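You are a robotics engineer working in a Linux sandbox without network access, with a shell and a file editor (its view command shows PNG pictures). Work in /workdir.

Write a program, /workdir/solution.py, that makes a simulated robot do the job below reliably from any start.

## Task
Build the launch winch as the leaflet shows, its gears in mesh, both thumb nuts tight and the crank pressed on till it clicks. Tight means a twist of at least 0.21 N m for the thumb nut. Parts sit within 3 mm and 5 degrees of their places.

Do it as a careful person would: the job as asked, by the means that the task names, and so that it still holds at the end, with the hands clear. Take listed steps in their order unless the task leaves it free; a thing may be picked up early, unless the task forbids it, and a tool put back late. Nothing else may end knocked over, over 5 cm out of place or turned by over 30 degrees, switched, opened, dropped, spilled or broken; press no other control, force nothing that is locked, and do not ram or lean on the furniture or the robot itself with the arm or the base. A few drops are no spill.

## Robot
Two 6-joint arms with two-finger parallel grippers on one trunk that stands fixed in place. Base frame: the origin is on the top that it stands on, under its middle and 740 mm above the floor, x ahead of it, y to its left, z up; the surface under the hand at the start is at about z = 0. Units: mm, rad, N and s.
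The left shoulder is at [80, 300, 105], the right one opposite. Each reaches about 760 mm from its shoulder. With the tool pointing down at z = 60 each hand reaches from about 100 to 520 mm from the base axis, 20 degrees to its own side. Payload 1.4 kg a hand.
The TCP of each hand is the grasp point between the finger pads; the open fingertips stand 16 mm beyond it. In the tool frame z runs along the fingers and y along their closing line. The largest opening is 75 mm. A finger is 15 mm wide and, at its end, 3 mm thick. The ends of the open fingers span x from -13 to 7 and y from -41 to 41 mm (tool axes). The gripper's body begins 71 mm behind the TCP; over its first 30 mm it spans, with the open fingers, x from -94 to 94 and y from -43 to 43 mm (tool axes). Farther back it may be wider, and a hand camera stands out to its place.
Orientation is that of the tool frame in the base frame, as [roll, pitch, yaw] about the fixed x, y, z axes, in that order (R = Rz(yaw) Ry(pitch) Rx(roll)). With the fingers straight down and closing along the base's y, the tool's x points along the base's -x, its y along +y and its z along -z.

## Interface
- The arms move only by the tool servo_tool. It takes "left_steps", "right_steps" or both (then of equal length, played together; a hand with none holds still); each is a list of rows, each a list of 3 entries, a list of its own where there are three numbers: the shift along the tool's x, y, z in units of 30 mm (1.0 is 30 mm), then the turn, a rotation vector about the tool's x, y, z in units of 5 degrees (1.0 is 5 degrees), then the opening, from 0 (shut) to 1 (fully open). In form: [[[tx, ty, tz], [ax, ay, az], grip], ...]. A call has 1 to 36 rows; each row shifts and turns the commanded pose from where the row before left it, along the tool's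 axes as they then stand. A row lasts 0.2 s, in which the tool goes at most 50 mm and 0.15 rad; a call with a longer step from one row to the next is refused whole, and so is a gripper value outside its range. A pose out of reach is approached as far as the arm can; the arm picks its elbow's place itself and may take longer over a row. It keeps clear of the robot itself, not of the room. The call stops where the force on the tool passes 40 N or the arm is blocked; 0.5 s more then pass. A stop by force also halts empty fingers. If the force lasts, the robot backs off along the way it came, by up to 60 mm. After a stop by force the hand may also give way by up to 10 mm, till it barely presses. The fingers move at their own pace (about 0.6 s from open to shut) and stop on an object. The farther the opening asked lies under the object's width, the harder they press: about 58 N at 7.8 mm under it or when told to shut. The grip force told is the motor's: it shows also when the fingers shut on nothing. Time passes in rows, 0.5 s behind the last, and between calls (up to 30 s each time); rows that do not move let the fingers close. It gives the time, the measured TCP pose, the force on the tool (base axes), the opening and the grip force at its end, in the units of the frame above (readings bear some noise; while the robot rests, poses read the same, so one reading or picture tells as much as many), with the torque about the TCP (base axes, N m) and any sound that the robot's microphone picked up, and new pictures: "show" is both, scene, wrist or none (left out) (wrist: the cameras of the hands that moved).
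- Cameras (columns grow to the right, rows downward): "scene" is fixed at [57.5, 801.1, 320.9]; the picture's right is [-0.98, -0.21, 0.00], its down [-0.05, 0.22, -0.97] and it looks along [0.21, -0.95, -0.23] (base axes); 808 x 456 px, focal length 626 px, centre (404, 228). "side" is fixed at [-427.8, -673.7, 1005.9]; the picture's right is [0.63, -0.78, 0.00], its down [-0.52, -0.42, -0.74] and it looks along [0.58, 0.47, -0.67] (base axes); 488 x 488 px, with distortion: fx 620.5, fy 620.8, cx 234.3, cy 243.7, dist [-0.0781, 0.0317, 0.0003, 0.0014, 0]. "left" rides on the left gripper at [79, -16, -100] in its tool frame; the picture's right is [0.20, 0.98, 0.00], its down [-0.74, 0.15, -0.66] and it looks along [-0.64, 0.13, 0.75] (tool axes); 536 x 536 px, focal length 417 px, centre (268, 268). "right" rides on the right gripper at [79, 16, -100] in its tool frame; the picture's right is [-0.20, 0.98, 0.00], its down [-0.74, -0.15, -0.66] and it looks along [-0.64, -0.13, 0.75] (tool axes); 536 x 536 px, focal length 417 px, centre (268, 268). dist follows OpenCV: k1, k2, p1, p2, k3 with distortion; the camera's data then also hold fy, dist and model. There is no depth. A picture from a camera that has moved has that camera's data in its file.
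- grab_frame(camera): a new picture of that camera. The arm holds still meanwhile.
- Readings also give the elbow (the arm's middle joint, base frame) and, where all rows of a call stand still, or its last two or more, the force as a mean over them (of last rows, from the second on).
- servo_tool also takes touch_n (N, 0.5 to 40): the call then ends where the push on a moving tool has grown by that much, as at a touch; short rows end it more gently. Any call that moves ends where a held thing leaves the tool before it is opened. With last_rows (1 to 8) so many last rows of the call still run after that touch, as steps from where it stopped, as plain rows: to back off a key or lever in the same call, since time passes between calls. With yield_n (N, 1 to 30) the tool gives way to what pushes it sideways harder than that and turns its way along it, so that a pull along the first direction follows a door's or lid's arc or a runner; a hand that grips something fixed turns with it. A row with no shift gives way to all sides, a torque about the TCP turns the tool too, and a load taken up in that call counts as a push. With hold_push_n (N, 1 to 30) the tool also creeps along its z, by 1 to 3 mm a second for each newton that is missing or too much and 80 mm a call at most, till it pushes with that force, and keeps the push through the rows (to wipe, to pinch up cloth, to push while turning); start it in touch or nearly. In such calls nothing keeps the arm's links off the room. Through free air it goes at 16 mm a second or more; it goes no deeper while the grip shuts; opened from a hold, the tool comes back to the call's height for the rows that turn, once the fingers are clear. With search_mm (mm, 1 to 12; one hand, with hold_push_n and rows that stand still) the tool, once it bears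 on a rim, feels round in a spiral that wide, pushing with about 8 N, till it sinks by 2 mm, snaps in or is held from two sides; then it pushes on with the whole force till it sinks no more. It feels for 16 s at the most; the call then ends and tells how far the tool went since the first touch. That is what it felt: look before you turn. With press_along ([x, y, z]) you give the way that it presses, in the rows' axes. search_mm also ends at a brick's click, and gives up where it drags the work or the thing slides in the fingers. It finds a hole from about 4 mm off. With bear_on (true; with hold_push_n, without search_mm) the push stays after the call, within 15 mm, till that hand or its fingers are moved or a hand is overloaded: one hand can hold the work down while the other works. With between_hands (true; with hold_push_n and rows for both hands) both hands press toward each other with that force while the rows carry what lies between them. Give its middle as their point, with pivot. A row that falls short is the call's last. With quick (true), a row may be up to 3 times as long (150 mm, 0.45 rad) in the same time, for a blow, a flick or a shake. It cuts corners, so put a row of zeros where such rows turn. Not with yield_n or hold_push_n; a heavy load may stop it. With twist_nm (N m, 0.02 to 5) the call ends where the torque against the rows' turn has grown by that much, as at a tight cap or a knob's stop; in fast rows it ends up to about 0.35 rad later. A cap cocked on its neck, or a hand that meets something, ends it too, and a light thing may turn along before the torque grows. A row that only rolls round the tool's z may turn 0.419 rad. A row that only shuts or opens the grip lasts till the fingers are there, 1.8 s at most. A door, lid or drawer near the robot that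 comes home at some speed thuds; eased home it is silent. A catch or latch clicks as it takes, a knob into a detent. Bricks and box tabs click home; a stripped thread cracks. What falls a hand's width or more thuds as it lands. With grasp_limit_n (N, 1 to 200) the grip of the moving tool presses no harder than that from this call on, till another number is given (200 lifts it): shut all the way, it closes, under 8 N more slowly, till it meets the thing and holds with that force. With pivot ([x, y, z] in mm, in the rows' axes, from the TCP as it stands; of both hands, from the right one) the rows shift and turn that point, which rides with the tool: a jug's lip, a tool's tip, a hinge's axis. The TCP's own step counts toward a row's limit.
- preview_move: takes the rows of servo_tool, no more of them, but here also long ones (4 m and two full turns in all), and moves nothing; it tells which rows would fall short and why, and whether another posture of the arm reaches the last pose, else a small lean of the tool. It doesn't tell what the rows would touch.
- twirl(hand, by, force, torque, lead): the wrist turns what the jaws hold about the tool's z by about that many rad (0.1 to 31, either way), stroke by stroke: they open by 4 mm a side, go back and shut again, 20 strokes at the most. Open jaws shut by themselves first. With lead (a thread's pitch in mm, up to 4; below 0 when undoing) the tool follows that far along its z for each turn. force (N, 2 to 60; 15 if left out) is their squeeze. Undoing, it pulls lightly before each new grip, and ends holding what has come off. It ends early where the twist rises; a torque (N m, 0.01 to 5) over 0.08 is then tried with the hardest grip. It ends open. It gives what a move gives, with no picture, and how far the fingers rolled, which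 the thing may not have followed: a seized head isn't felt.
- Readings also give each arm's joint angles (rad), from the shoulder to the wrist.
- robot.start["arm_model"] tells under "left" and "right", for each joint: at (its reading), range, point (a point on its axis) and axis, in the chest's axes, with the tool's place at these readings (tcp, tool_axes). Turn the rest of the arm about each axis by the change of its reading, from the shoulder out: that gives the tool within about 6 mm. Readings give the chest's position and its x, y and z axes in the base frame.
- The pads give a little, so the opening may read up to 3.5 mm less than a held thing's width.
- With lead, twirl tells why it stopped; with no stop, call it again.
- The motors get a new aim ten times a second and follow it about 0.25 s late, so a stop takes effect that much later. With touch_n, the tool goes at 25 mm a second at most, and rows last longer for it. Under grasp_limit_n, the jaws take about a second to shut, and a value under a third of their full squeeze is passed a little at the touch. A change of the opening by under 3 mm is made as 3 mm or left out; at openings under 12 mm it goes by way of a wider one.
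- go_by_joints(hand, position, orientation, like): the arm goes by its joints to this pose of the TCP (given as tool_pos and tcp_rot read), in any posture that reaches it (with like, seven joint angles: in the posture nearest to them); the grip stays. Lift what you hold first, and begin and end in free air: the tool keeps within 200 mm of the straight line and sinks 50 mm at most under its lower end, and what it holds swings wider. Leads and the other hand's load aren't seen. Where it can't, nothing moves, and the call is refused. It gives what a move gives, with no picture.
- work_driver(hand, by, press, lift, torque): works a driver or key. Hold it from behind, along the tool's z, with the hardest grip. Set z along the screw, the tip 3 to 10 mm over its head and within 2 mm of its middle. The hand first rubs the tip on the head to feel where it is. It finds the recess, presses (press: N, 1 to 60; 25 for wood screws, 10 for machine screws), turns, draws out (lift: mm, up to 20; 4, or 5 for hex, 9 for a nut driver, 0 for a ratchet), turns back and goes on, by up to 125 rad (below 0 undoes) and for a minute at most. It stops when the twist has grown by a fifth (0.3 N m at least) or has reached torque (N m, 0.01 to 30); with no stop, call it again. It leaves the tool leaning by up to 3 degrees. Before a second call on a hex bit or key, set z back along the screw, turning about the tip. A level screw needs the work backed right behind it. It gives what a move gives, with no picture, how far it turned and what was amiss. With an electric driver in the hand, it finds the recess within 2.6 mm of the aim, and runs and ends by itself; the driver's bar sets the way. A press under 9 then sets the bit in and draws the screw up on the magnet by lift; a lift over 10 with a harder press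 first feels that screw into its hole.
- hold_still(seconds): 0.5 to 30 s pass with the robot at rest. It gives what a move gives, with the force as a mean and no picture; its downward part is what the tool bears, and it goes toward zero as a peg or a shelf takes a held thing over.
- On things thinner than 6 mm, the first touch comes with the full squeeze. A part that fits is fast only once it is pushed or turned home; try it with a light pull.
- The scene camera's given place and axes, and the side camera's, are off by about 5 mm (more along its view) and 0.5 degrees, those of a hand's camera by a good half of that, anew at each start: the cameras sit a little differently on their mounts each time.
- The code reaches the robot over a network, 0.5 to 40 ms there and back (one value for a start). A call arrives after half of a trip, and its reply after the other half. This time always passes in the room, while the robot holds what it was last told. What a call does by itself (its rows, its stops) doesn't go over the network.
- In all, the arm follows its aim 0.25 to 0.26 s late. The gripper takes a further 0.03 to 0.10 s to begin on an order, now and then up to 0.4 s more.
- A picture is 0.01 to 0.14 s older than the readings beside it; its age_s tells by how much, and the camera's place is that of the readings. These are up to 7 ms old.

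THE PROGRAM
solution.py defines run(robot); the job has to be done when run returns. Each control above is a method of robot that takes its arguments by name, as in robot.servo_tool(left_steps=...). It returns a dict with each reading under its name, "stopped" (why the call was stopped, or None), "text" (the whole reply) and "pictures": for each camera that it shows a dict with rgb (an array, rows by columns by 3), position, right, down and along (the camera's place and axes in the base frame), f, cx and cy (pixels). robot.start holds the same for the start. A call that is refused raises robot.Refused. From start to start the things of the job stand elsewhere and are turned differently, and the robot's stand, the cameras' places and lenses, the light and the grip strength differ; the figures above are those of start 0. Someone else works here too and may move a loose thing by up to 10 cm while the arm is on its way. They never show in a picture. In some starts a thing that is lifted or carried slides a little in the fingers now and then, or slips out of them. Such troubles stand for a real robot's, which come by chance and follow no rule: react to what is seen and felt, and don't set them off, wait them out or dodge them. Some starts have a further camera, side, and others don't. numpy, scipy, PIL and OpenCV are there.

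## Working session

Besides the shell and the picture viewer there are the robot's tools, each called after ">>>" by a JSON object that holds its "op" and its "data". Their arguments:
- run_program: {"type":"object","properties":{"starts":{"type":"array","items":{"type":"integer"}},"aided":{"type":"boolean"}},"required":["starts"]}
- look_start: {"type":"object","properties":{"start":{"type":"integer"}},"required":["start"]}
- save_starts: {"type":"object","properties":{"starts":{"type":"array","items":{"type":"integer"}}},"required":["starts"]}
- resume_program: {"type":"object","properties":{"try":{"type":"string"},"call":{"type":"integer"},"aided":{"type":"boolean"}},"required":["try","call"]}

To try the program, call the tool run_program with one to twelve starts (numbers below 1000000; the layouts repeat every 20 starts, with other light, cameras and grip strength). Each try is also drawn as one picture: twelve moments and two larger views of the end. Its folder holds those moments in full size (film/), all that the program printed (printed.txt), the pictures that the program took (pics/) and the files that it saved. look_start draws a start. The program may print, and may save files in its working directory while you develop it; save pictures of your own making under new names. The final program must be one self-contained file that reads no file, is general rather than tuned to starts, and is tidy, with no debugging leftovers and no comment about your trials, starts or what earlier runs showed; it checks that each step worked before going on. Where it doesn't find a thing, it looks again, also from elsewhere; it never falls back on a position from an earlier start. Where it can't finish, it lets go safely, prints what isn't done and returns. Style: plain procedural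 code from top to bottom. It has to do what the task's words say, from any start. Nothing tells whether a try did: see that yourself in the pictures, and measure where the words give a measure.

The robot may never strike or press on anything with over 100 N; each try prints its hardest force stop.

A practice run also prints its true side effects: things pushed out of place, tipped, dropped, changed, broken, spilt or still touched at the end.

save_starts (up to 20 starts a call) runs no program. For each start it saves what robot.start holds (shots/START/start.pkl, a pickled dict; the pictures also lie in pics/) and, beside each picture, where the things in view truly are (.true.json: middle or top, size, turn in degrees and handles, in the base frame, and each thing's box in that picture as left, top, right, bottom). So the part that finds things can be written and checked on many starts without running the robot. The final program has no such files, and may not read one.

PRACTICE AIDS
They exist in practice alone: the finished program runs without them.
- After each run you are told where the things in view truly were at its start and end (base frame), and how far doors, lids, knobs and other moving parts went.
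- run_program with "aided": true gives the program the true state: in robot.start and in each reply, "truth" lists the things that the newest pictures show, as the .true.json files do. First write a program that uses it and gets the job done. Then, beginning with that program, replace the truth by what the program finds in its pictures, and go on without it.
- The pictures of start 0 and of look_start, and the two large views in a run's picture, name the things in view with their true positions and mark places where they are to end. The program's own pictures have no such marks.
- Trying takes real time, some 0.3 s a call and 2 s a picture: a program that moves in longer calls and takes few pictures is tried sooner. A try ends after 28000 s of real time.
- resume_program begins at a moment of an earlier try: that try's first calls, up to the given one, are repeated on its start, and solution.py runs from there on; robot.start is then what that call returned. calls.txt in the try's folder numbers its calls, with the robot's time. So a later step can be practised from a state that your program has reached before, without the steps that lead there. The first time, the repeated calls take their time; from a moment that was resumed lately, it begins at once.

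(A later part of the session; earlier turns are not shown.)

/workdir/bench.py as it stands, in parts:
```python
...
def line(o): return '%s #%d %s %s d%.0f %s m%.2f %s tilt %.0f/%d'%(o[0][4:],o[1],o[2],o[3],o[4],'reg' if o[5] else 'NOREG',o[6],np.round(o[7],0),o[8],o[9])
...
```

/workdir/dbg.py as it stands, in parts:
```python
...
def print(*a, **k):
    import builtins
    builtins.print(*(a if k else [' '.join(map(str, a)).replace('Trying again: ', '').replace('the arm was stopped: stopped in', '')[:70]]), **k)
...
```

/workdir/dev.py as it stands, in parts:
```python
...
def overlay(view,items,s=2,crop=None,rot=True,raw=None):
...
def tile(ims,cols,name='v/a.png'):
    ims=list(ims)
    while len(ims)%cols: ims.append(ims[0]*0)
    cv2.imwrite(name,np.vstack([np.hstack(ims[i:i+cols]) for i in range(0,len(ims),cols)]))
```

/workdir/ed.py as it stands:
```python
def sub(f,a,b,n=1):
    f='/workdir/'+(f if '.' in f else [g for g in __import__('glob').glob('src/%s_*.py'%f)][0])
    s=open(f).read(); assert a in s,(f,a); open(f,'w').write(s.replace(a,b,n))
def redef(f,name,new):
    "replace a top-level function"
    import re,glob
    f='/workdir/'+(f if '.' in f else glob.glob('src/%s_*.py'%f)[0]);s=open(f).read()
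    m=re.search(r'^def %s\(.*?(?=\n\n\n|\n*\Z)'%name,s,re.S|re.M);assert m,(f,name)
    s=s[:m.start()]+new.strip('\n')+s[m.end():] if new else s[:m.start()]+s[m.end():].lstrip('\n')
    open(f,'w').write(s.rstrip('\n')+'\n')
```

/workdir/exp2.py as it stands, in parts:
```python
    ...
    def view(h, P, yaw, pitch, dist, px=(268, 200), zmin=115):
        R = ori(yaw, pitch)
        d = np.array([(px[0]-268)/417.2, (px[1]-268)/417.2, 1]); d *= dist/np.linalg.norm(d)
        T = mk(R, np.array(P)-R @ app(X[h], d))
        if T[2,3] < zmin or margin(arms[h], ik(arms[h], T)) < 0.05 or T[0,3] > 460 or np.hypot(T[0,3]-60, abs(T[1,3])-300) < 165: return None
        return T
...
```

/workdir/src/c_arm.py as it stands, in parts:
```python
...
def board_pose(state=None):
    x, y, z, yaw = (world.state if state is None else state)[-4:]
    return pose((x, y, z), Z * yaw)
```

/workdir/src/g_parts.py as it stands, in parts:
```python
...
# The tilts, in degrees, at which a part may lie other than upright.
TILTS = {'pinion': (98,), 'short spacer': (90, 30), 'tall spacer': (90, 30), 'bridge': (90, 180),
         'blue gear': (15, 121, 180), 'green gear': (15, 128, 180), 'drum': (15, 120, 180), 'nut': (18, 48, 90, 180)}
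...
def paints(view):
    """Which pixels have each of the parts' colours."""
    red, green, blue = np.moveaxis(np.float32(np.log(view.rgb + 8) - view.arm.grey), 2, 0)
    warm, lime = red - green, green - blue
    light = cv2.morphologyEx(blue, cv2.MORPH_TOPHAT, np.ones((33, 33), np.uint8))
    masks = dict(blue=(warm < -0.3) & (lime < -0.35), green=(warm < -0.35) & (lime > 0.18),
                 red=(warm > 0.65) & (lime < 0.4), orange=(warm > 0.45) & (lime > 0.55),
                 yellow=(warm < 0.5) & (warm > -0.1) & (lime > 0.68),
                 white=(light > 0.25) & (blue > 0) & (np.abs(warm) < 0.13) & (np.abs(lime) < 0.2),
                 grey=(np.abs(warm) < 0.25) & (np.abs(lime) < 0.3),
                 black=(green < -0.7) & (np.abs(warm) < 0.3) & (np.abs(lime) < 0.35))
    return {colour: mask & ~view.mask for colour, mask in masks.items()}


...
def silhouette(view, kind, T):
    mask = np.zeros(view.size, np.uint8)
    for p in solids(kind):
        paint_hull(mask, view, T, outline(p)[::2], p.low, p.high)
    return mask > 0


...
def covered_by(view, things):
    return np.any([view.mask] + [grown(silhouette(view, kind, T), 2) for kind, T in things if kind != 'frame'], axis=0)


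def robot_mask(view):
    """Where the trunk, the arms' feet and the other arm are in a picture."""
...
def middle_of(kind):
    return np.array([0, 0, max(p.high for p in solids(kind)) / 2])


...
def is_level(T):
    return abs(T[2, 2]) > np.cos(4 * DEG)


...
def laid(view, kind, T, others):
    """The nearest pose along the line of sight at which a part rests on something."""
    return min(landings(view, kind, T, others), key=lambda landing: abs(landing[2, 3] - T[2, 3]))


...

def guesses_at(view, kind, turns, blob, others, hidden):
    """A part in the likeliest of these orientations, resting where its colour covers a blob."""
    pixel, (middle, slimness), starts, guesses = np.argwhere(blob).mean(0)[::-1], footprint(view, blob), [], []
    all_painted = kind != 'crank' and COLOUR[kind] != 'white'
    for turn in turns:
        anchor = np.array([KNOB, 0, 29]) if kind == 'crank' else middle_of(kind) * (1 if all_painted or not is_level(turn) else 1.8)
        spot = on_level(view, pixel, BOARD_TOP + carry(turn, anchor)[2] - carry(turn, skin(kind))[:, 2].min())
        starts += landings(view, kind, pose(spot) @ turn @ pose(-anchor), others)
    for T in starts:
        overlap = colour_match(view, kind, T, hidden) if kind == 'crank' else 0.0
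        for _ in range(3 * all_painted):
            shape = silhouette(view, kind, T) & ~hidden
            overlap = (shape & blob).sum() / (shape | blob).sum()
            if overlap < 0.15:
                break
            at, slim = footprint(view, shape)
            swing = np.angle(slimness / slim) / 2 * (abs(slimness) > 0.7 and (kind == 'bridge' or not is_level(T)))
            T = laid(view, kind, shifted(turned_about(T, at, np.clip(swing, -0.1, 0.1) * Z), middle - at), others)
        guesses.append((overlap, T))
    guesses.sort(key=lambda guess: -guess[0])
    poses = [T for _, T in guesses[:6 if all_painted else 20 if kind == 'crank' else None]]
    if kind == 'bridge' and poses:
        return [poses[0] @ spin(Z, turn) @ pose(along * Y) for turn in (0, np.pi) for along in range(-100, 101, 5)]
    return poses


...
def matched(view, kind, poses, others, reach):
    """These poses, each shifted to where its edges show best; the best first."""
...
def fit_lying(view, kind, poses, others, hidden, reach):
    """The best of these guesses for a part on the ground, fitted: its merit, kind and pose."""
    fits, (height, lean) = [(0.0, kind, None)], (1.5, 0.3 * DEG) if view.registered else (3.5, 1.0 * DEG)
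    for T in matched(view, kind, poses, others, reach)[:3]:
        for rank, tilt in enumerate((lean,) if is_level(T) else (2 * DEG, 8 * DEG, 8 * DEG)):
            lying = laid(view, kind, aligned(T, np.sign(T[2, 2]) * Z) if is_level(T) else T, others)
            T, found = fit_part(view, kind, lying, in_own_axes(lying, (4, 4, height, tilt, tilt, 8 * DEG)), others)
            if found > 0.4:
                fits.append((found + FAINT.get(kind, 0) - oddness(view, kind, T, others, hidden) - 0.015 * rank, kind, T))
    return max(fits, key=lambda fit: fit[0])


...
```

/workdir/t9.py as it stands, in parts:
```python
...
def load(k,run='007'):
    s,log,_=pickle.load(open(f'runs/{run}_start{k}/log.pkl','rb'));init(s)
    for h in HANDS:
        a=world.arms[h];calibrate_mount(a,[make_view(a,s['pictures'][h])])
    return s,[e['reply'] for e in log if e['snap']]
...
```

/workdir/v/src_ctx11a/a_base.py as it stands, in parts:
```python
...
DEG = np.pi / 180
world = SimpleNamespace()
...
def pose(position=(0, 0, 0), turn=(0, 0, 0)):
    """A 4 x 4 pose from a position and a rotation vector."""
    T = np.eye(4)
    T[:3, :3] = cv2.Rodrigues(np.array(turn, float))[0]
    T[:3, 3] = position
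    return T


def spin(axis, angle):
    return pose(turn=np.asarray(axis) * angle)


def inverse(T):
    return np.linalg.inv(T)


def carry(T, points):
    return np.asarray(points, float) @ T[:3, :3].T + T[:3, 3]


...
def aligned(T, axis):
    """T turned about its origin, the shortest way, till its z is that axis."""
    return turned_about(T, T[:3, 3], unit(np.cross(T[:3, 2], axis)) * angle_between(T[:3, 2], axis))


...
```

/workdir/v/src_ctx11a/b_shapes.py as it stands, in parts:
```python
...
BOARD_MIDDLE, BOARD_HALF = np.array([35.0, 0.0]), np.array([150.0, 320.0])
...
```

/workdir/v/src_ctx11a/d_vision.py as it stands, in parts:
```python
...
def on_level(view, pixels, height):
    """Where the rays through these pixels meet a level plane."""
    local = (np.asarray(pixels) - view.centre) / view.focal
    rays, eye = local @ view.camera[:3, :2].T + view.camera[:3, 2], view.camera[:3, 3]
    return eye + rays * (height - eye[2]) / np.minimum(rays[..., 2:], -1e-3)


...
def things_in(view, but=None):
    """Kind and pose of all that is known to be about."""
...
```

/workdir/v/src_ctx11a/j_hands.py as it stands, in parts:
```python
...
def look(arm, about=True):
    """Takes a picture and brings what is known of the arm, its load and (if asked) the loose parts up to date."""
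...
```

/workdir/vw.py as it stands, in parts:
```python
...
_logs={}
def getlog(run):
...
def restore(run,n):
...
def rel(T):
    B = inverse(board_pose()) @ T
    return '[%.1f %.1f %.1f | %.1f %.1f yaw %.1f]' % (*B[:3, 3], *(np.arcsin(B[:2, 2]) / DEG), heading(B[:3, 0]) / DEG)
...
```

```bash
cd /workdir && export OMP_NUM_THREADS=1 && sed -n 1,75p src/b_shapes.py && grep -n "def best_shift" -A22 src/d_vision.py && grep -n "def fit_edges" -A40 src/d_vision.py && grep -n "def visible_edges" -A14 src/d_vision.py && grep -n "def things_in" -A12 src/*.py
```

```text
# ---------------------------------------------------------------- the kit

def prism(radius, low, high, at=(0, 0), half=(0, 0), teeth=0, rims='tb', step=2.0):
    """An upright cylinder, gear or rounded slab; rims tells which of its edges show."""
    return SimpleNamespace(radius=radius, low=low, high=high, at=np.array(at, float),
                           half=np.array(half, float), teeth=teeth, rims=rims, step=step)


def ring(radius, height, at=(0, 0), half=(0, 0), step=2.0):
    """A line on a surface, such as a hole's rim."""
    return prism(radius, height, height, at, half, rims='t', step=step)


BOARD_TOP, PLATE_TOP, POST_TOP, STUD_TOP = 8.6, 26.6, 72.6, 92.6
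BOARD_MIDDLE, BOARD_HALF = np.array([35.0, 0.0]), np.array([150.0, 320.0])
HOLES, HOLE_DEPTH = (57.0, 17.0, -23.0, -63.0), 14.0
POSTS = (105.0, -105.0)
RACK, RACK_TOP = [(-60.0, y) for y in (178.0, 214.0, 250.0, 286.0)], 21.5
BRIDGE_REST = (123.0, 0.0, 18.6)
PEG = (130.0, 200.0)
KNOB = 23.8
TOOTH_DEPTH, TOOTH_TIP, TOOTH_ROOT = 4.05, 0.093, 0.334
FIRST_TOOTH = {12: 0.0, 28: np.pi / 28}
WHEEL, SMALL_WHEEL = prism(30, 0.8, 7.6, teeth=28), prism(14.1, 7.6, 17.2, teeth=12, rims='t')
BOARD = prism(1, 0, BOARD_TOP - 0.3, BOARD_MIDDLE, BOARD_HALF - 1, rims='')
BORDER = ring(0.1, BOARD_TOP, BOARD_MIDDLE, BOARD_HALF - 4.1, step=8)
PLATE = prism(8.3, BOARD_TOP, PLATE_TOP - 0.3, half=(27.7, 111.7), rims='t', step=5)
RACK_BAR = prism(3, BOARD_TOP, RACK_TOP - 0.2, (-60, 232), (11, 67), rims='t', step=5)

SHAPES = {
    'mat': [BOARD, BORDER],
    'frame': [PLATE,
              *[ring(radius, PLATE_TOP + 0.3, (0, HOLES[0])) for radius in (8.7, 12.2)],
              *[ring(radius, PLATE_TOP + 0.3, (0, HOLES[3])) for radius in (10.0, 12.9)],
              *[ring(4.8, PLATE_TOP - 0.7, (0, y), step=3) for y in HOLES],
              *[prism(8, PLATE_TOP, POST_TOP, (0, y), rims='t', step=3) for y in POSTS],
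              *[prism(3.9, POST_TOP, STUD_TOP - 1, (0, y), rims='') for y in POSTS],
              RACK_BAR,
              *[ring(5.7, RACK_TOP - 0.3, at, step=3) for at in RACK],
              *[prism(0.5, BOARD_TOP, BRIDGE_REST[2], (123, y), (19.5, 4.5), rims='') for y in (85, -85)],
              prism(4.4, BOARD_TOP, 17, PEG, rims='t')],
    'axle': [prism(5, 1.7, 68.3), ring(3.5, 70), ring(3.5, 0)],
    'pinion': [prism(5, 1.7, 15, rims='b'), ring(3.5, 0), prism(14.1, 15.2, 22.6, teeth=12),
               prism(7.9, 22.6, 59.2, rims='t'), prism(5, 59.2, 82.5, rims='t'), ring(3.5, 84)],
    'short spacer': [prism(9, 0.4, 8.6), ring(5.4, 8.8), ring(5.4, 0.2)],
    'tall spacer': [prism(9, 0.4, 17.6), ring(5.4, 17.8), ring(5.4, 0.2)],
    'blue gear': [WHEEL, SMALL_WHEEL, prism(8, 17.2, 44.5, rims='t'), ring(5.05, 44.6), ring(5.05, 0.7)],
    'green gear': [WHEEL, SMALL_WHEEL, prism(8, 17.2, 35.5, rims='t'), ring(5.05, 35.6), ring(5.05, 0.7)],
    'drum': [WHEEL, prism(15.1, 7.6, 24.7, rims='b'), prism(19.1, 24.7, 26.5), ring(5.05, 26.7), ring(5.05, 0.7)],
    'bridge': [prism(13.1, 0.5, 6.5, half=(0, 105), rims='b', step=4), ring(13.1, 7.6, half=(0, 105), step=4),
               *[ring(5.2 if y in HOLES else 4.1, z, (0, y), step=3) for y in HOLES + POSTS for z in (1.1, 6.5)],
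               *[ring(radius, 8.1, (0, y), step=3) for radius in (7.8, 11.0) for y in HOLES[::3]]],
    'nut': [prism(7.6, 0.3, 5.1), prism(13.5, 5.2, 13.6), ring(4, 13.7), ring(4, 0.1)],
    'crank': [prism(10.7, 0.1, 17.1), ring(5.3, 0), prism(0.5, 12.4, 17, (19.1, 0), (9.7, 5.4)),
              prism(6.4, 21, 35, (KNOB, 0), rims=''), prism(4.3, 17, 39, (KNOB, 0), rims='t', step=2.5)],
}


def tooth_radius(p, angle):
    """A gear's radius at this angle."""
    from_tooth = np.abs(wrapped((angle - FIRST_TOOTH[p.teeth]) * p.teeth)) / (2 * np.pi)
    return p.radius - TOOTH_DEPTH * np.clip((from_tooth - TOOTH_TIP) / (TOOTH_ROOT - TOOTH_TIP), 0, 1)


def side_distance(p, xy, toothed=False):
    """How far these points lie outside a prism's outline."""
    x, y = xy[..., 0] - p.at[0], xy[..., 1] - p.at[1]
    radius = tooth_radius(p, np.arctan2(y, x)) if toothed and p.teeth else p.radius
    dx, dy = np.abs(x) - p.half[0], np.abs(y) - p.half[1]
    return np.hypot(np.maximum(dx, 0), np.maximum(dy, 0)) + np.minimum(np.maximum(dx, dy), 0) - radius


def solids(kind):
    return [p for p in SHAPES[kind] if p.high > p.low]

121:def best_shift(view, T, points, ways, reach, step):
122-    """Swings a pose round the camera to where its edges show best; gives the score and the pose, in camera axes."""
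123-    pixels, normals = pixels_and_normals(view, inverse(T), points, ways)
124-    shifts = grid(reach, step)
125-    scores = edge_score(view, pixels, normals, shifts)
126-    before, after = (np.r_[(pixels.mean(0) + shift - view.centre) / view.focal, 1] for shift in (0, shifts[scores.argmax()]))
127-    return scores.max(), pose(turn=np.cross(unit(before), unit(after))) @ T
128-
129-
130-def rarity(normals):
131-    """Weights that let the few edges across a long thing count as much as the many along it."""
132-    return ((normals @ np.linalg.inv(normals.T @ normals + 3 * np.eye(2))) * normals).sum(1)
133-
134-
135-def fit_edges(sights, start, doubt, reaches, centre=None):
136-    """Moves a pose till the edges that ride on it lie on the pictures' edges.
137-
138-    sights(T) lists (view, camera, points, directions), the last two in T's axes. doubt is the
139-    covariance of the pose round its centre. Gives the pose, its covariance and the share of edges found.
140-    """
141-    centre = start if centre is None else centre
142-    T, belief, found = start, np.linalg.inv(doubt), 0.0
143-    information = belief
135:def fit_edges(sights, start, doubt, reaches, centre=None):
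136-    """Moves a pose till the edges that ride on it lie on the pictures' edges.
137-
138-    sights(T) lists (view, camera, points, directions), the last two in T's axes. doubt is the
139-    covariance of the pose round its centre. Gives the pose, its covariance and the share of edges found.
140-    """
141-    centre = start if centre is None else centre
142-    T, belief, found = start, np.linalg.inv(doubt), 0.0
143-    information = belief
144-    for reach in reaches:
145-        seen = [sight for sight in sights(T) if len(sight[2])]
146-        if not seen:
147-            return T, doubt, 0.0
148-        slopes, gaps, strengths, sides = [], [], [], []
149-        for view, camera, points, ways in seen:
150-            pixels, normals = pixels_and_normals(view, inverse(T) @ camera, points, ways)
151-            gap, strength = nearest_edges(view, pixels, normals, reach)
152-            moved = [project(view, inverse(nudged(T, step)) @ camera, points) for step in np.eye(6) * 1e-4]
153-            slopes.append((((np.array(moved) - pixels) * normals).sum(2) / 1e-4).T)
154-            gaps.append(gap)
155-            strengths.append(strength)
156-            sides.append(normals)
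157-        slopes, gaps, strengths = np.vstack(slopes), np.concatenate(gaps), np.concatenate(strengths)
158-        trust = np.clip((strengths - 0.15) / 0.7, 0, 1) / max(1.0, reach / 3) ** 2
159-        step, home = np.zeros(6), offset(T, centre)
160-        for scale in (reach, reach / 2, reach / 3, reach / 4):
161-            weights = trust / (1 + ((gaps - slopes @ step) / max(scale, 0.5)) ** 2) ** 2
162-            information = belief + slopes.T @ (slopes * weights[:, None])
163-            step = np.linalg.solve(information, slopes.T @ (weights * gaps) + belief @ home)
164-        T = nudged(T, step)
165-        found = np.average((np.abs(gaps - slopes @ step) < 1.0) & (strengths > 0.25), weights=rarity(np.vstack(sides)))
166-    return T, np.linalg.inv(information), found
167-
168-
169-def things_in(view, but=None):
170-    """Kind and pose of all that is known to be about."""
171-    things = [('frame', board_pose())] if world.board_found else []
172-    things += [(part.kind, part.pose) for part in world.parts if part is not but]
173-    held = view.arm.held
174-    if held and held is not but:
175-        things.append((held.kind, view.camera @ inverse(camera_mount(view.arm)) @ held.pose))
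179:def visible_edges(view, camera, kind, T, others):
180-    """Those edges of a thing that the camera should see, in the thing's axes."""
181-    eye = camera[:3, 3]
182-    points, ways = edges_of(kind, T, eye)
183-    held = view.arm.held and view.arm.held.kind == kind
184-    keep = before_hand(view, camera, carry(T, points)) if held else in_sight(view, project(view, camera, carry(T, points)))
185-    points, ways = points[keep], ways[keep]
186-    for other, at, margin in [(kind, T, -0.15)] + [(other, at, 0.7) for other, at in others]:
187-        if len(points):
188-            keep = ~hidden_by(other, at, eye, carry(T, points), margin)
189-            points, ways = points[keep], ways[keep]
190-    return points, ways
191-
192-
193-def calibrate_mount(arm, views):
src/d_vision.py:169:def things_in(view, but=None):
src/d_vision.py-170-    """Kind and pose of all that is known to be about."""
src/d_vision.py-171-    things = [('frame', board_pose())] if world.board_found else []
src/d_vision.py-172-    things += [(part.kind, part.pose) for part in world.parts if part is not but]
src/d_vision.py-173-    held = view.arm.held
src/d_vision.py-174-    if held and held is not but:
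src/d_vision.py-175-        things.append((held.kind, view.camera @ inverse(camera_mount(view.arm)) @ held.pose))
src/d_vision.py-176-    return things
src/d_vision.py-177-
src/d_vision.py-178-
src/d_vision.py-179-def visible_edges(view, camera, kind, T, others):
src/d_vision.py-180-    """Those edges of a thing that the camera should see, in the thing's axes."""
src/d_vision.py-181-    eye = camera[:3, 3]
```

```bash
cd /workdir && export OMP_NUM_THREADS=1 && python3 - <<'E'
from ed import *
sub('g',"orange=(warm > 0.45) & (lime > 0.55),","orange=(warm > 0.42) & (lime > np.minimum(0.5 * warm, 0.55)),")
E
cat > t66.py <<'E'
from vw import *
import sys
ims=[]
for a in sys.argv[1:]:
    run,n=a.split(':');n=int(n)
    arm,e=restore(run,n);world.parts=[p for p in world.parts if p.fixed or p.kind!='bridge'];v=look(arm,True)
    items=[(p.kind,p.pose) for p in world.parts if p.kind=='bridge']
    print(a,[(round(p.merit,2),rel(p.pose)) for p in world.parts if p.kind=='bridge'])
    im=overlay(v,items,1,rot=False)
    m=np.uint8(np.clip(v.rgb,0,255))[:,:,::-1].copy(); m[v.paints['orange']]=(0,255,0); m[v.paints['yellow']]=(255,0,0); m[v.paints['red']]=(255,0,255)
    ims+=[cv2.resize(x,None,fx=.75,fy=.75,interpolation=cv2.INTER_AREA) for x in (im,m)]
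tile(ims,4)
E
python3 t66.py 027_start99:657 027_start99:854 027_start111:522 027_start111:583 027_start106:539 027_start92:394 023_start72:362 026_start17:58
```

```text
027_start99:657 [(np.float64(0.86), '[53.2 7.4 8.3 | 0.2 0.2 yaw 1.6]')]
027_start99:854 []
027_start111:522 []
027_start111:583 [(np.float64(0.8), '[73.1 -9.4 15.9 | 0.0 -0.0 yaw 178.5]')]
027_start106:539 []
027_start92:394 [(np.float64(0.76), '[102.8 5.9 18.1 | -0.0 0.1 yaw 1.6]')]
023_start72:362 []
026_start17:58 []
```

View /workdir/v/a.png

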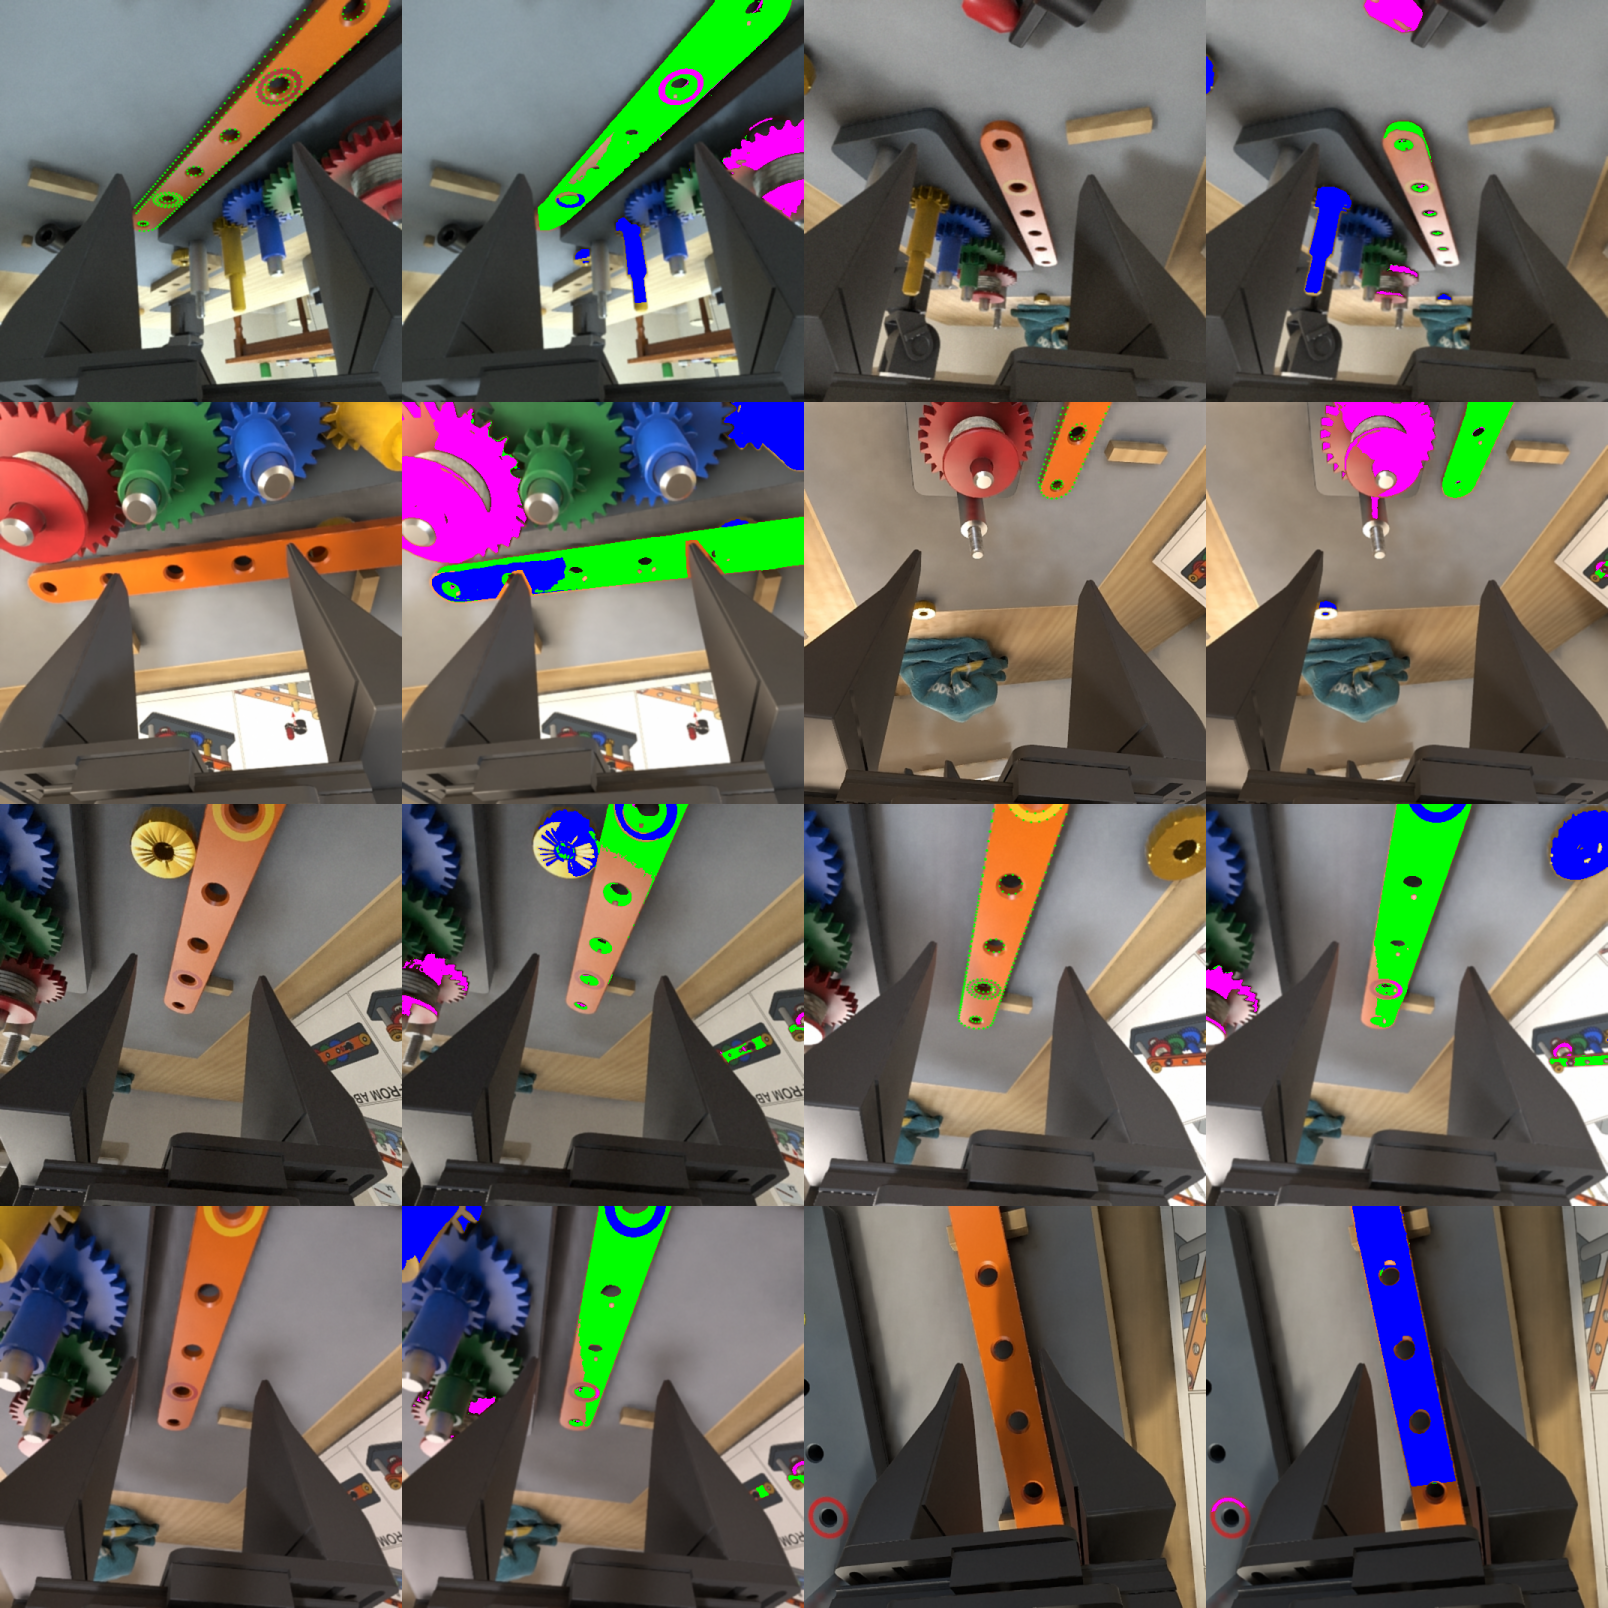

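```bash
cd /workdir && export OMP_NUM_THREADS=1 && cat > t68.py <<'E'
from vw import *
from vw import _logs
import collections
def work(run):
    out=collections.defaultdict(list);last=-99;rng=np.random.default_rng(0)
    for e in getlog(run)[1]:
        if not e['snap'] or e['n']<last+14: continue
        arm,e=restore(run,e['n'])
        if arm.held or arm.grey is None: continue
        v=look(arm,False)
        if not v.registered: continue
        last=e['n']
        L=np.float32(np.log(v.rgb + 8) - v.arm.grey);things=things_in(v)
        def add(k,m):
            px=L[m]
            if len(px)>100: out[k].append(px[rng.integers(0,len(px),60)])
        for p in world.parts:
            if p.kind in('bridge','nut','pinion','drum') and (p.fixed or p.merit>0.8):
                m=cv2.erode(np.uint8(silhouette(v,p.kind,p.pose)),np.ones((7,7)))>0
                m&=~covered_by(v,[t for t in things if t[1] is not p.pose])
                add(p.kind,m)
        m=~covered_by(v,things)&~robot_mask(v)
        yy,xx=np.mgrid[:536,:536];s=on_level(v,np.dstack([xx,yy]).reshape(-1,2),0).reshape(536,536,3)
        loc=carry(inverse(board_pose()),s)[...,:2];mar=(np.abs(loc-BOARD_MIDDLE)-BOARD_HALF).max(-1)
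        add('table',m&(mar>0)&(mar<50)&(np.linalg.norm(s-v.camera[:3,3],axis=-1)<450))
    _logs.clear();return {k:np.vstack(x) for k,x in out.items()}
if __name__=='__main__':
    from multiprocessing import Pool
    runs=['027_start%d'%k for k in (92,93,98,99,106,107,111)]+['023_start%d'%k for k in (72,73,77,78,86,87)]+['019_start%d'%k for k in (41,44,46,47,50,51,56,59)]
    runs=[r for r in runs if os.path.exists('runs/%s/log.z'%r)]
    res=Pool(2).map(work,runs,1);pickle.dump(res,open('v/hues.pkl','wb'));print(len(res))
E
time python3 t68.py && cat > t69.py <<'E'
import pickle,numpy as np,cv2
res=pickle.load(open('v/hues.pkl','rb'));ims=[]
for k in ('bridge','nut','pinion','drum','table'):
    L=np.vstack([r[k] for r in res if k in r]);R,G,B=np.exp(L).T
    warm=L[:,0]-L[:,1];lime=L[:,1]-L[:,2];hue=(G-B)/np.maximum(R-B,1e-3)
    H=np.histogram2d(hue,warm,(110,130),((-.1,1),(-.1,1.2)))[0]
    im=cv2.resize(np.uint8(np.clip(np.log1p(H)*55,0,255)),None,fx=4,fy=4,interpolation=0);im=cv2.applyColorMap(im,cv2.COLORMAP_INFERNO)
    for t in np.arange(0,1.2,.2):
        cv2.line(im,(int((t+.1)*400),0),(int((t+.1)*400),440),(90,90,90));cv2.line(im,(0,int((t+.1)*400)),(520,int((t+.1)*400)),(90,90,90))
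        cv2.putText(im,'%.1f'%t,(int((t+.1)*400),12),0,.4,(255,255,255));cv2.putText(im,'%.1f'%t,(0,int((t+.1)*400)),0,.4,(255,255,255))
    cv2.putText(im,k+' x warm y hue',(250,430),0,.6,(255,255,255));ims.append(im)
ims.append(ims[0]*0);cv2.imwrite('v/a.png',np.vstack([np.hstack(ims[:3]),np.hstack(ims[3:])]))
E
python3 t69.py
```

```text
21
real	1m29.471s
user	2m44.264s
sys	0m2.663s
```

View /workdir/v/a.png

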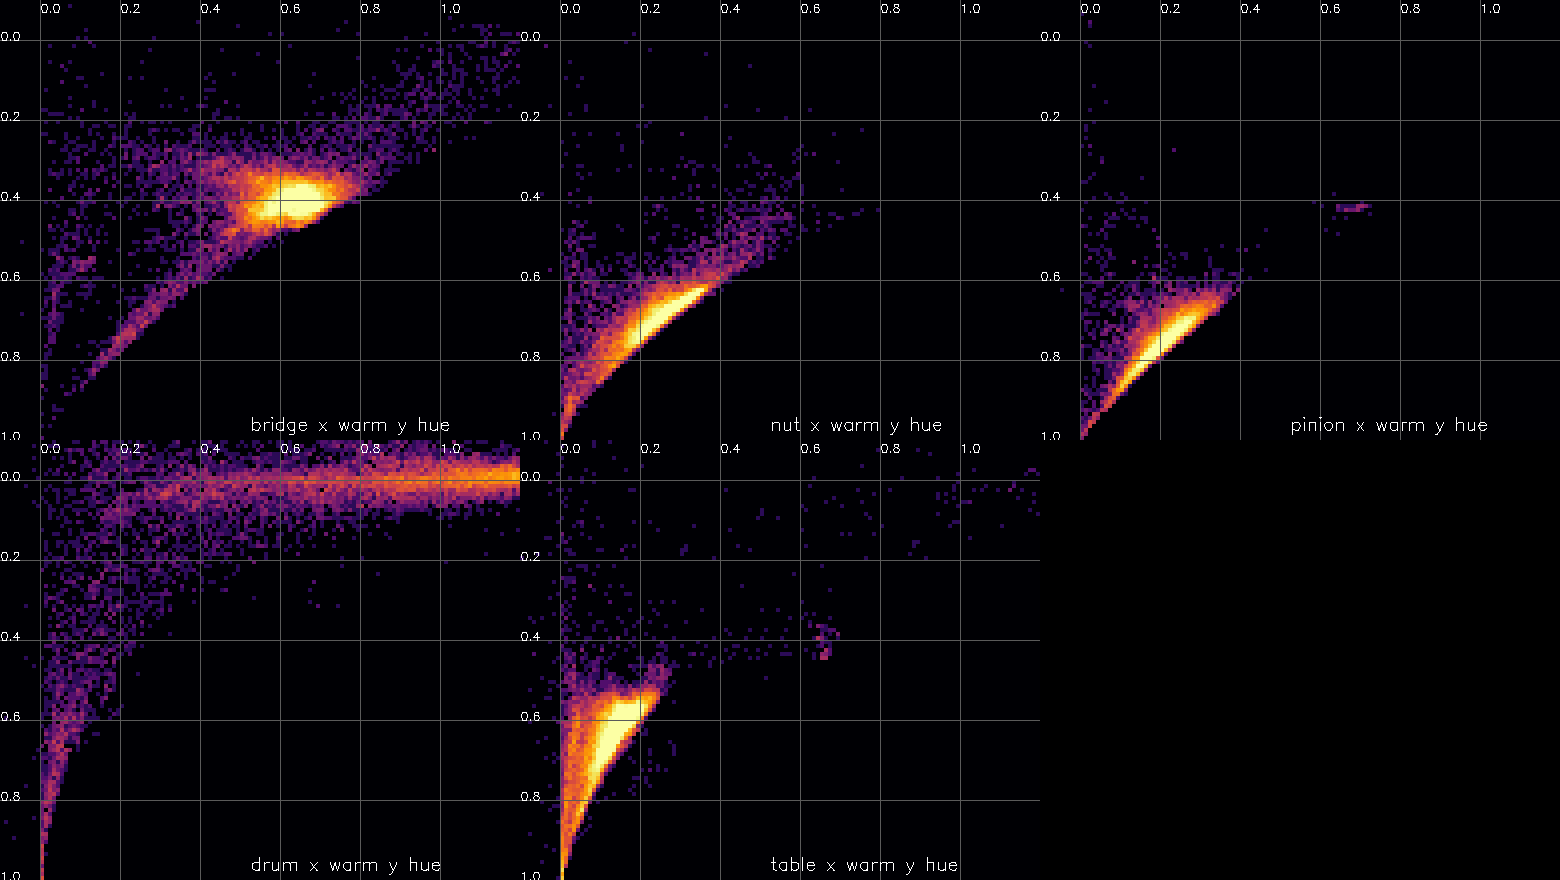

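```bash
cd /workdir && export OMP_NUM_THREADS=1 && cp -r src v/src_ctx12a && python3 - <<'E'
from ed import *
sub('g',"""    light = cv2.morph""","""    hue = -np.expm1(-lime) / np.maximum(np.exp(warm) - np.exp(-lime), 0.01)
    light = cv2.morph""")
sub('g',"orange=(warm > 0.42) & (lime > np.minimum(0.5 * warm, 0.55)),","orange=(warm > 0.18) & (hue > 0.2) & (hue < np.minimum(0.3 + warm / 2, 0.53)),")
sub('g',"yellow=(warm < 0.5) & (warm > -0.1) & (lime > 0.68),","yellow=(hue > 0.53) & (warm > -0.1) & (lime > 0.68),")
sub('g',"""    if kind == 'bridge' and poses:
        return [poses[0] @ spin(Z, turn) @ pose(along * Y) for turn in (0, np.pi) for along in range(-100, 101, 5)]
    return poses
""","""    return in_line_with(view, poses[0], blob, hidden) if kind == 'bridge' and poses else poses
""")
sub('g',"""def guesses_at(""",'''def in_line_with(view, T, blob, hidden):
    """The bridge's poses along its own length that cover a blob best: either way round and, once astray, either face up."""
    slid, middle = [T @ pose(along * Y) for along in range(-100, 101, 5)], pose(middle_of('bridge'))
    shapes = [silhouette(view, 'bridge', at) & ~hidden for at in slid]
    overlaps = [(shape & view.paints['orange']).sum() / (shape | blob).sum() for shape in shapes]
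    turns = [middle @ spin(axis, np.pi) @ inverse(middle) for axis in (0 * Z, Z, X, Y)[:2 + 2 * ('bridge' in world.astray)]]
    return [at @ turn for at, overlap in zip(slid, overlaps) if overlap > max(overlaps) - 0.06 for turn in turns]


def guesses_at(''')
sub('g',"'bridge': (90, 180),","'bridge': (90,),")
sub('g',"""    for T in matched(view, kind, poses, others, reach)[:3]:
        for rank, tilt in enumerate((lean,) if is_level(T) else (2 * DEG, 8 * DEG, 8 * DEG)):
            lying = laid(view, kind, aligned(T, np.sign(T[2, 2]) * Z) if is_level(T) else T, others)
""","""    propped = kind == 'bridge' and kind in world.astray
    for T in matched(view, kind, poses, others, reach)[:3 + 3 * propped]:
        for rank, tilt in enumerate((lean, 4 * DEG, 4 * DEG)[:1 + 2 * propped] if is_level(T) else (2 * DEG, 8 * DEG, 8 * DEG)):
            flat = is_level(T) and not (propped and rank)
            lying = laid(view, kind, aligned(T, np.sign(T[2, 2]) * Z) if flat else T, others)
""")
E
grep -n "def spin" -A4 src/a_base.py
sed -i 's/        if o\[3\]!=.ok. and o\[4\]<NEAR+40 and o\[-1\]: print(line(o))/        if o[3]!="ok" and (o[4]<NEAR or o[3]!="MISS"): print(line(o))/' t67.py; time python3 t67.py v/b1.pkl
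```

```text
38:def spin(axis, angle):
39-    return pose(turn=np.asarray(axis) * angle)
40-
41-
42-def inverse(T):
time 1.41
astray 0 near 1 {'ok': 8}
astray 0 near 0 {'ok': 50, 'MISS': 1}
astray 1 near 1 {'ok': 68, 'MISS': 31, 'GHOST': 3, 'OFF': 7, 'TILT': 1}
astray 1 near 0 {'ok': 78, 'TILT': 2, 'MISS': 31, 'OFF': 19, 'GHOST': 7}
start99 #657 bridge MISS d202 reg m0.00 [ 0. -0.  0.] tilt 0/0
start99 #669 bridge MISS d181 reg m0.00 [ 0. -0.  0.] tilt 0/0
start99 #671 bridge TILT d250 reg m0.71 [ 1. -1. -1.] tilt 179/0
start99 #687 bridge MISS d205 reg m0.00 [ 0. -0.  0.] tilt 0/0
start99 #697 bridge OFF d302 reg m0.75 [-0.  0. 13.] tilt 7/0
start99 #699 bridge MISS d188 reg m0.00 [ 0. -0.  0.] tilt 0/0
start99 #726 bridge MISS d160 reg m0.00 [ 0. -0.  0.] tilt 0/0
start99 #730 bridge MISS d191 reg m0.00 [ 0. -0.  0.] tilt 0/0
start99 #776 bridge MISS d202 reg m0.00 [ 0. -0.  0.] tilt 0/0
start99 #784 bridge MISS d189 reg m0.00 [ 0. -0.  0.] tilt 0/0
start99 #808 bridge GHOST d275 reg m0.74 [ 54. -31.  12.] tilt 0/0
start99 #817 bridge MISS d239 reg m0.00 [ 0. -0.  0.] tilt 0/0
start99 #846 bridge MISS d195 reg m0.00 [ 0. -0.  0.] tilt 0/0
start99 #846 bridge GHOST d149 reg m0.67 [60. 61. 13.] tilt 0/0
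start99 #862 bridge MISS d184 reg m0.00 [ 0. -0.  0.] tilt 0/0
start99 #870 bridge MISS d189 reg m0.00 [ 0. -0.  0.] tilt 0/0
start99 #878 bridge MISS d184 reg m0.00 [ 0. -0.  0.] tilt 0/0
start106 #539 bridge MISS d165 reg m0.00 [0. 0. 0.] tilt 0/13
start106 #557 bridge GHOST d298 reg m0.66 [ 23. -57.  74.] tilt 0/0
start107 #556 bridge MISS d177 reg m0.00 [ 0. -0.  0.] tilt 0/0
start107 #556 bridge GHOST d159 reg m0.60 [68. 84. 12.] tilt 0/0
start111 #497 bridge OFF d219 reg m0.76 [ 1. -5. -4.] tilt 176/175
start111 #499 bridge OFF d284 reg m0.70 [ 0. -3. -3.] tilt 176/175
start111 #501 bridge OFF d304 reg m0.73 [ 3. -2. -4.] tilt 176/175
start111 #503 bridge MISS d205 reg m0.00 [ 0. -0.  0.] tilt 0/175
start111 #514 bridge OFF d263 reg m0.66 [ 5. -1. -8.] tilt 178/175
start111 #516 bridge MISS d191 reg m0.00 [ 0. -0.  0.] tilt 0/175
start111 #522 bridge MISS d181 reg m0.00 [ 0. -0.  0.] tilt 0/175
start111 #530 bridge MISS d185 reg m0.00 [ 0. -0.  0.] tilt 0/175
start111 #534 bridge MISS d195 reg m0.00 [ 0. -0.  0.] tilt 0/175
start111 #534 bridge GHOST d210 reg m0.64 [ 68. -49.  20.] tilt 0/0
start111 #538 bridge MISS d186 reg m0.00 [ 0. -0.  0.] tilt 0/175
start111 #544 bridge OFF d303 reg m0.63 [ 9.  0. -9.] tilt 178/175
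start111 #546 bridge MISS d189 reg m0.00 [ 0. -0.  0.] tilt 0/175
start111 #550 bridge MISS d211 reg m0.00 [ 0. -0.  0.] tilt 0/175
start111 #558 bridge OFF d420 reg m0.89 [ -2.   1. -10.] tilt 180/175
start111 #567 bridge GHOST d457 reg m0.77 [84. 23. 12.] tilt 0/0
start111 #583 bridge OFF d212 reg m0.82 [ 4. -1. -9.] tilt 179/175
start111 #587 bridge OFF d181 reg m0.77 [-1.  0. -9.] tilt 180/175
start111 #589 bridge OFF d197 reg m0.80 [-1.  0. -9.] tilt 180/175
start111 #606 bridge OFF d331 reg m0.65 [  6.  -9. -10.] tilt 180/175
start111 #610 bridge OFF d306 reg m0.64 [ 10.  -0. -10.] tilt 180/175
start111 #612 bridge MISS d190 reg m0.00 [ 0. -0.  0.] tilt 0/175
start111 #614 bridge OFF d244 reg m0.67 [  4.  -1. -10.] tilt 180/175
start111 #616 bridge MISS d186 reg m0.00 [ 0. -0.  0.] tilt 0/175
start111 #618 bridge GHOST d255 reg m0.59 [ 76. -49.  13.] tilt 0/0
start111 #620 bridge MISS d207 reg m0.00 [ 0. -0.  0.] tilt 0/175
start111 #622 bridge OFF d322 reg m0.68 [-3.  1. -9.] tilt 174/175
start111 #626 bridge MISS d190 reg m0.00 [ 0. -0.  0.] tilt 0/175
start111 #630 bridge MISS d178 reg m0.00 [ 0. -0.  0.] tilt 0/175
start111 #647 bridge OFF d322 reg m0.82 [  8.  -1. -10.] tilt 180/175
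start111 #649 bridge TILT d339 reg m0.77 [ 1.  0. -3.] tilt 3/175
start111 #651 bridge GHOST d345 reg m0.76 [22. -3. 60.] tilt 0/0
start111 #655 bridge OFF d313 reg m0.77 [  8.  -1. -10.] tilt 180/175
start111 #665 bridge OFF d274 reg m0.76 [-3. -0.  5.] tilt 177/175
start111 #672 bridge OFF d406 reg m0.65 [-13.   1.   9.] tilt 178/175
start111 #685 bridge MISS d153 reg m0.00 [ 0. -0.  0.] tilt 0/175
start111 #687 bridge OFF d297 reg m0.67 [-0. -2. -3.] tilt 176/175
start111 #689 bridge OFF d305 reg m0.76 [ 0. -2. -3.] tilt 176/175
start111 #693 bridge OFF d430 reg m0.87 [  2. -15. -10.] tilt 180/175
start111 #695 bridge OFF d217 reg m0.79 [  5.  -1. -10.] tilt 180/175
start111 #705 bridge OFF d162 NOREG m0.81 [-2.  1. -9.] tilt 180/175
start111 #795 bridge OFF d196 reg m0.87 [-2. -2. -3.] tilt 180/180
start72 #379 bridge OFF d249 reg m0.67 [-2.  5.  2.] tilt 4/0
start77 #595 bridge TILT d156 NOREG m0.65 [-3.  1. -5.] tilt 179/0
start77 #625 bridge GHOST d401 reg m0.85 [180.  73.  12.] tilt 0/0
start77 #794 bridge GHOST d410 reg m0.81 [177.  32.  12.] tilt 0/0
start77 #808 bridge OFF d255 reg m0.92 [-1. -6. -2.] tilt 180/180
start17 #40 bridge MISS d173 reg m0.00 [ 0. -0.  0.] tilt 0/180
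start17 #58 bridge MISS d173 reg m0.00 [ 0. -0.  0.] tilt 0/180
real	5m48.248s
user	10m56.213s
sys	0m2.115s
```

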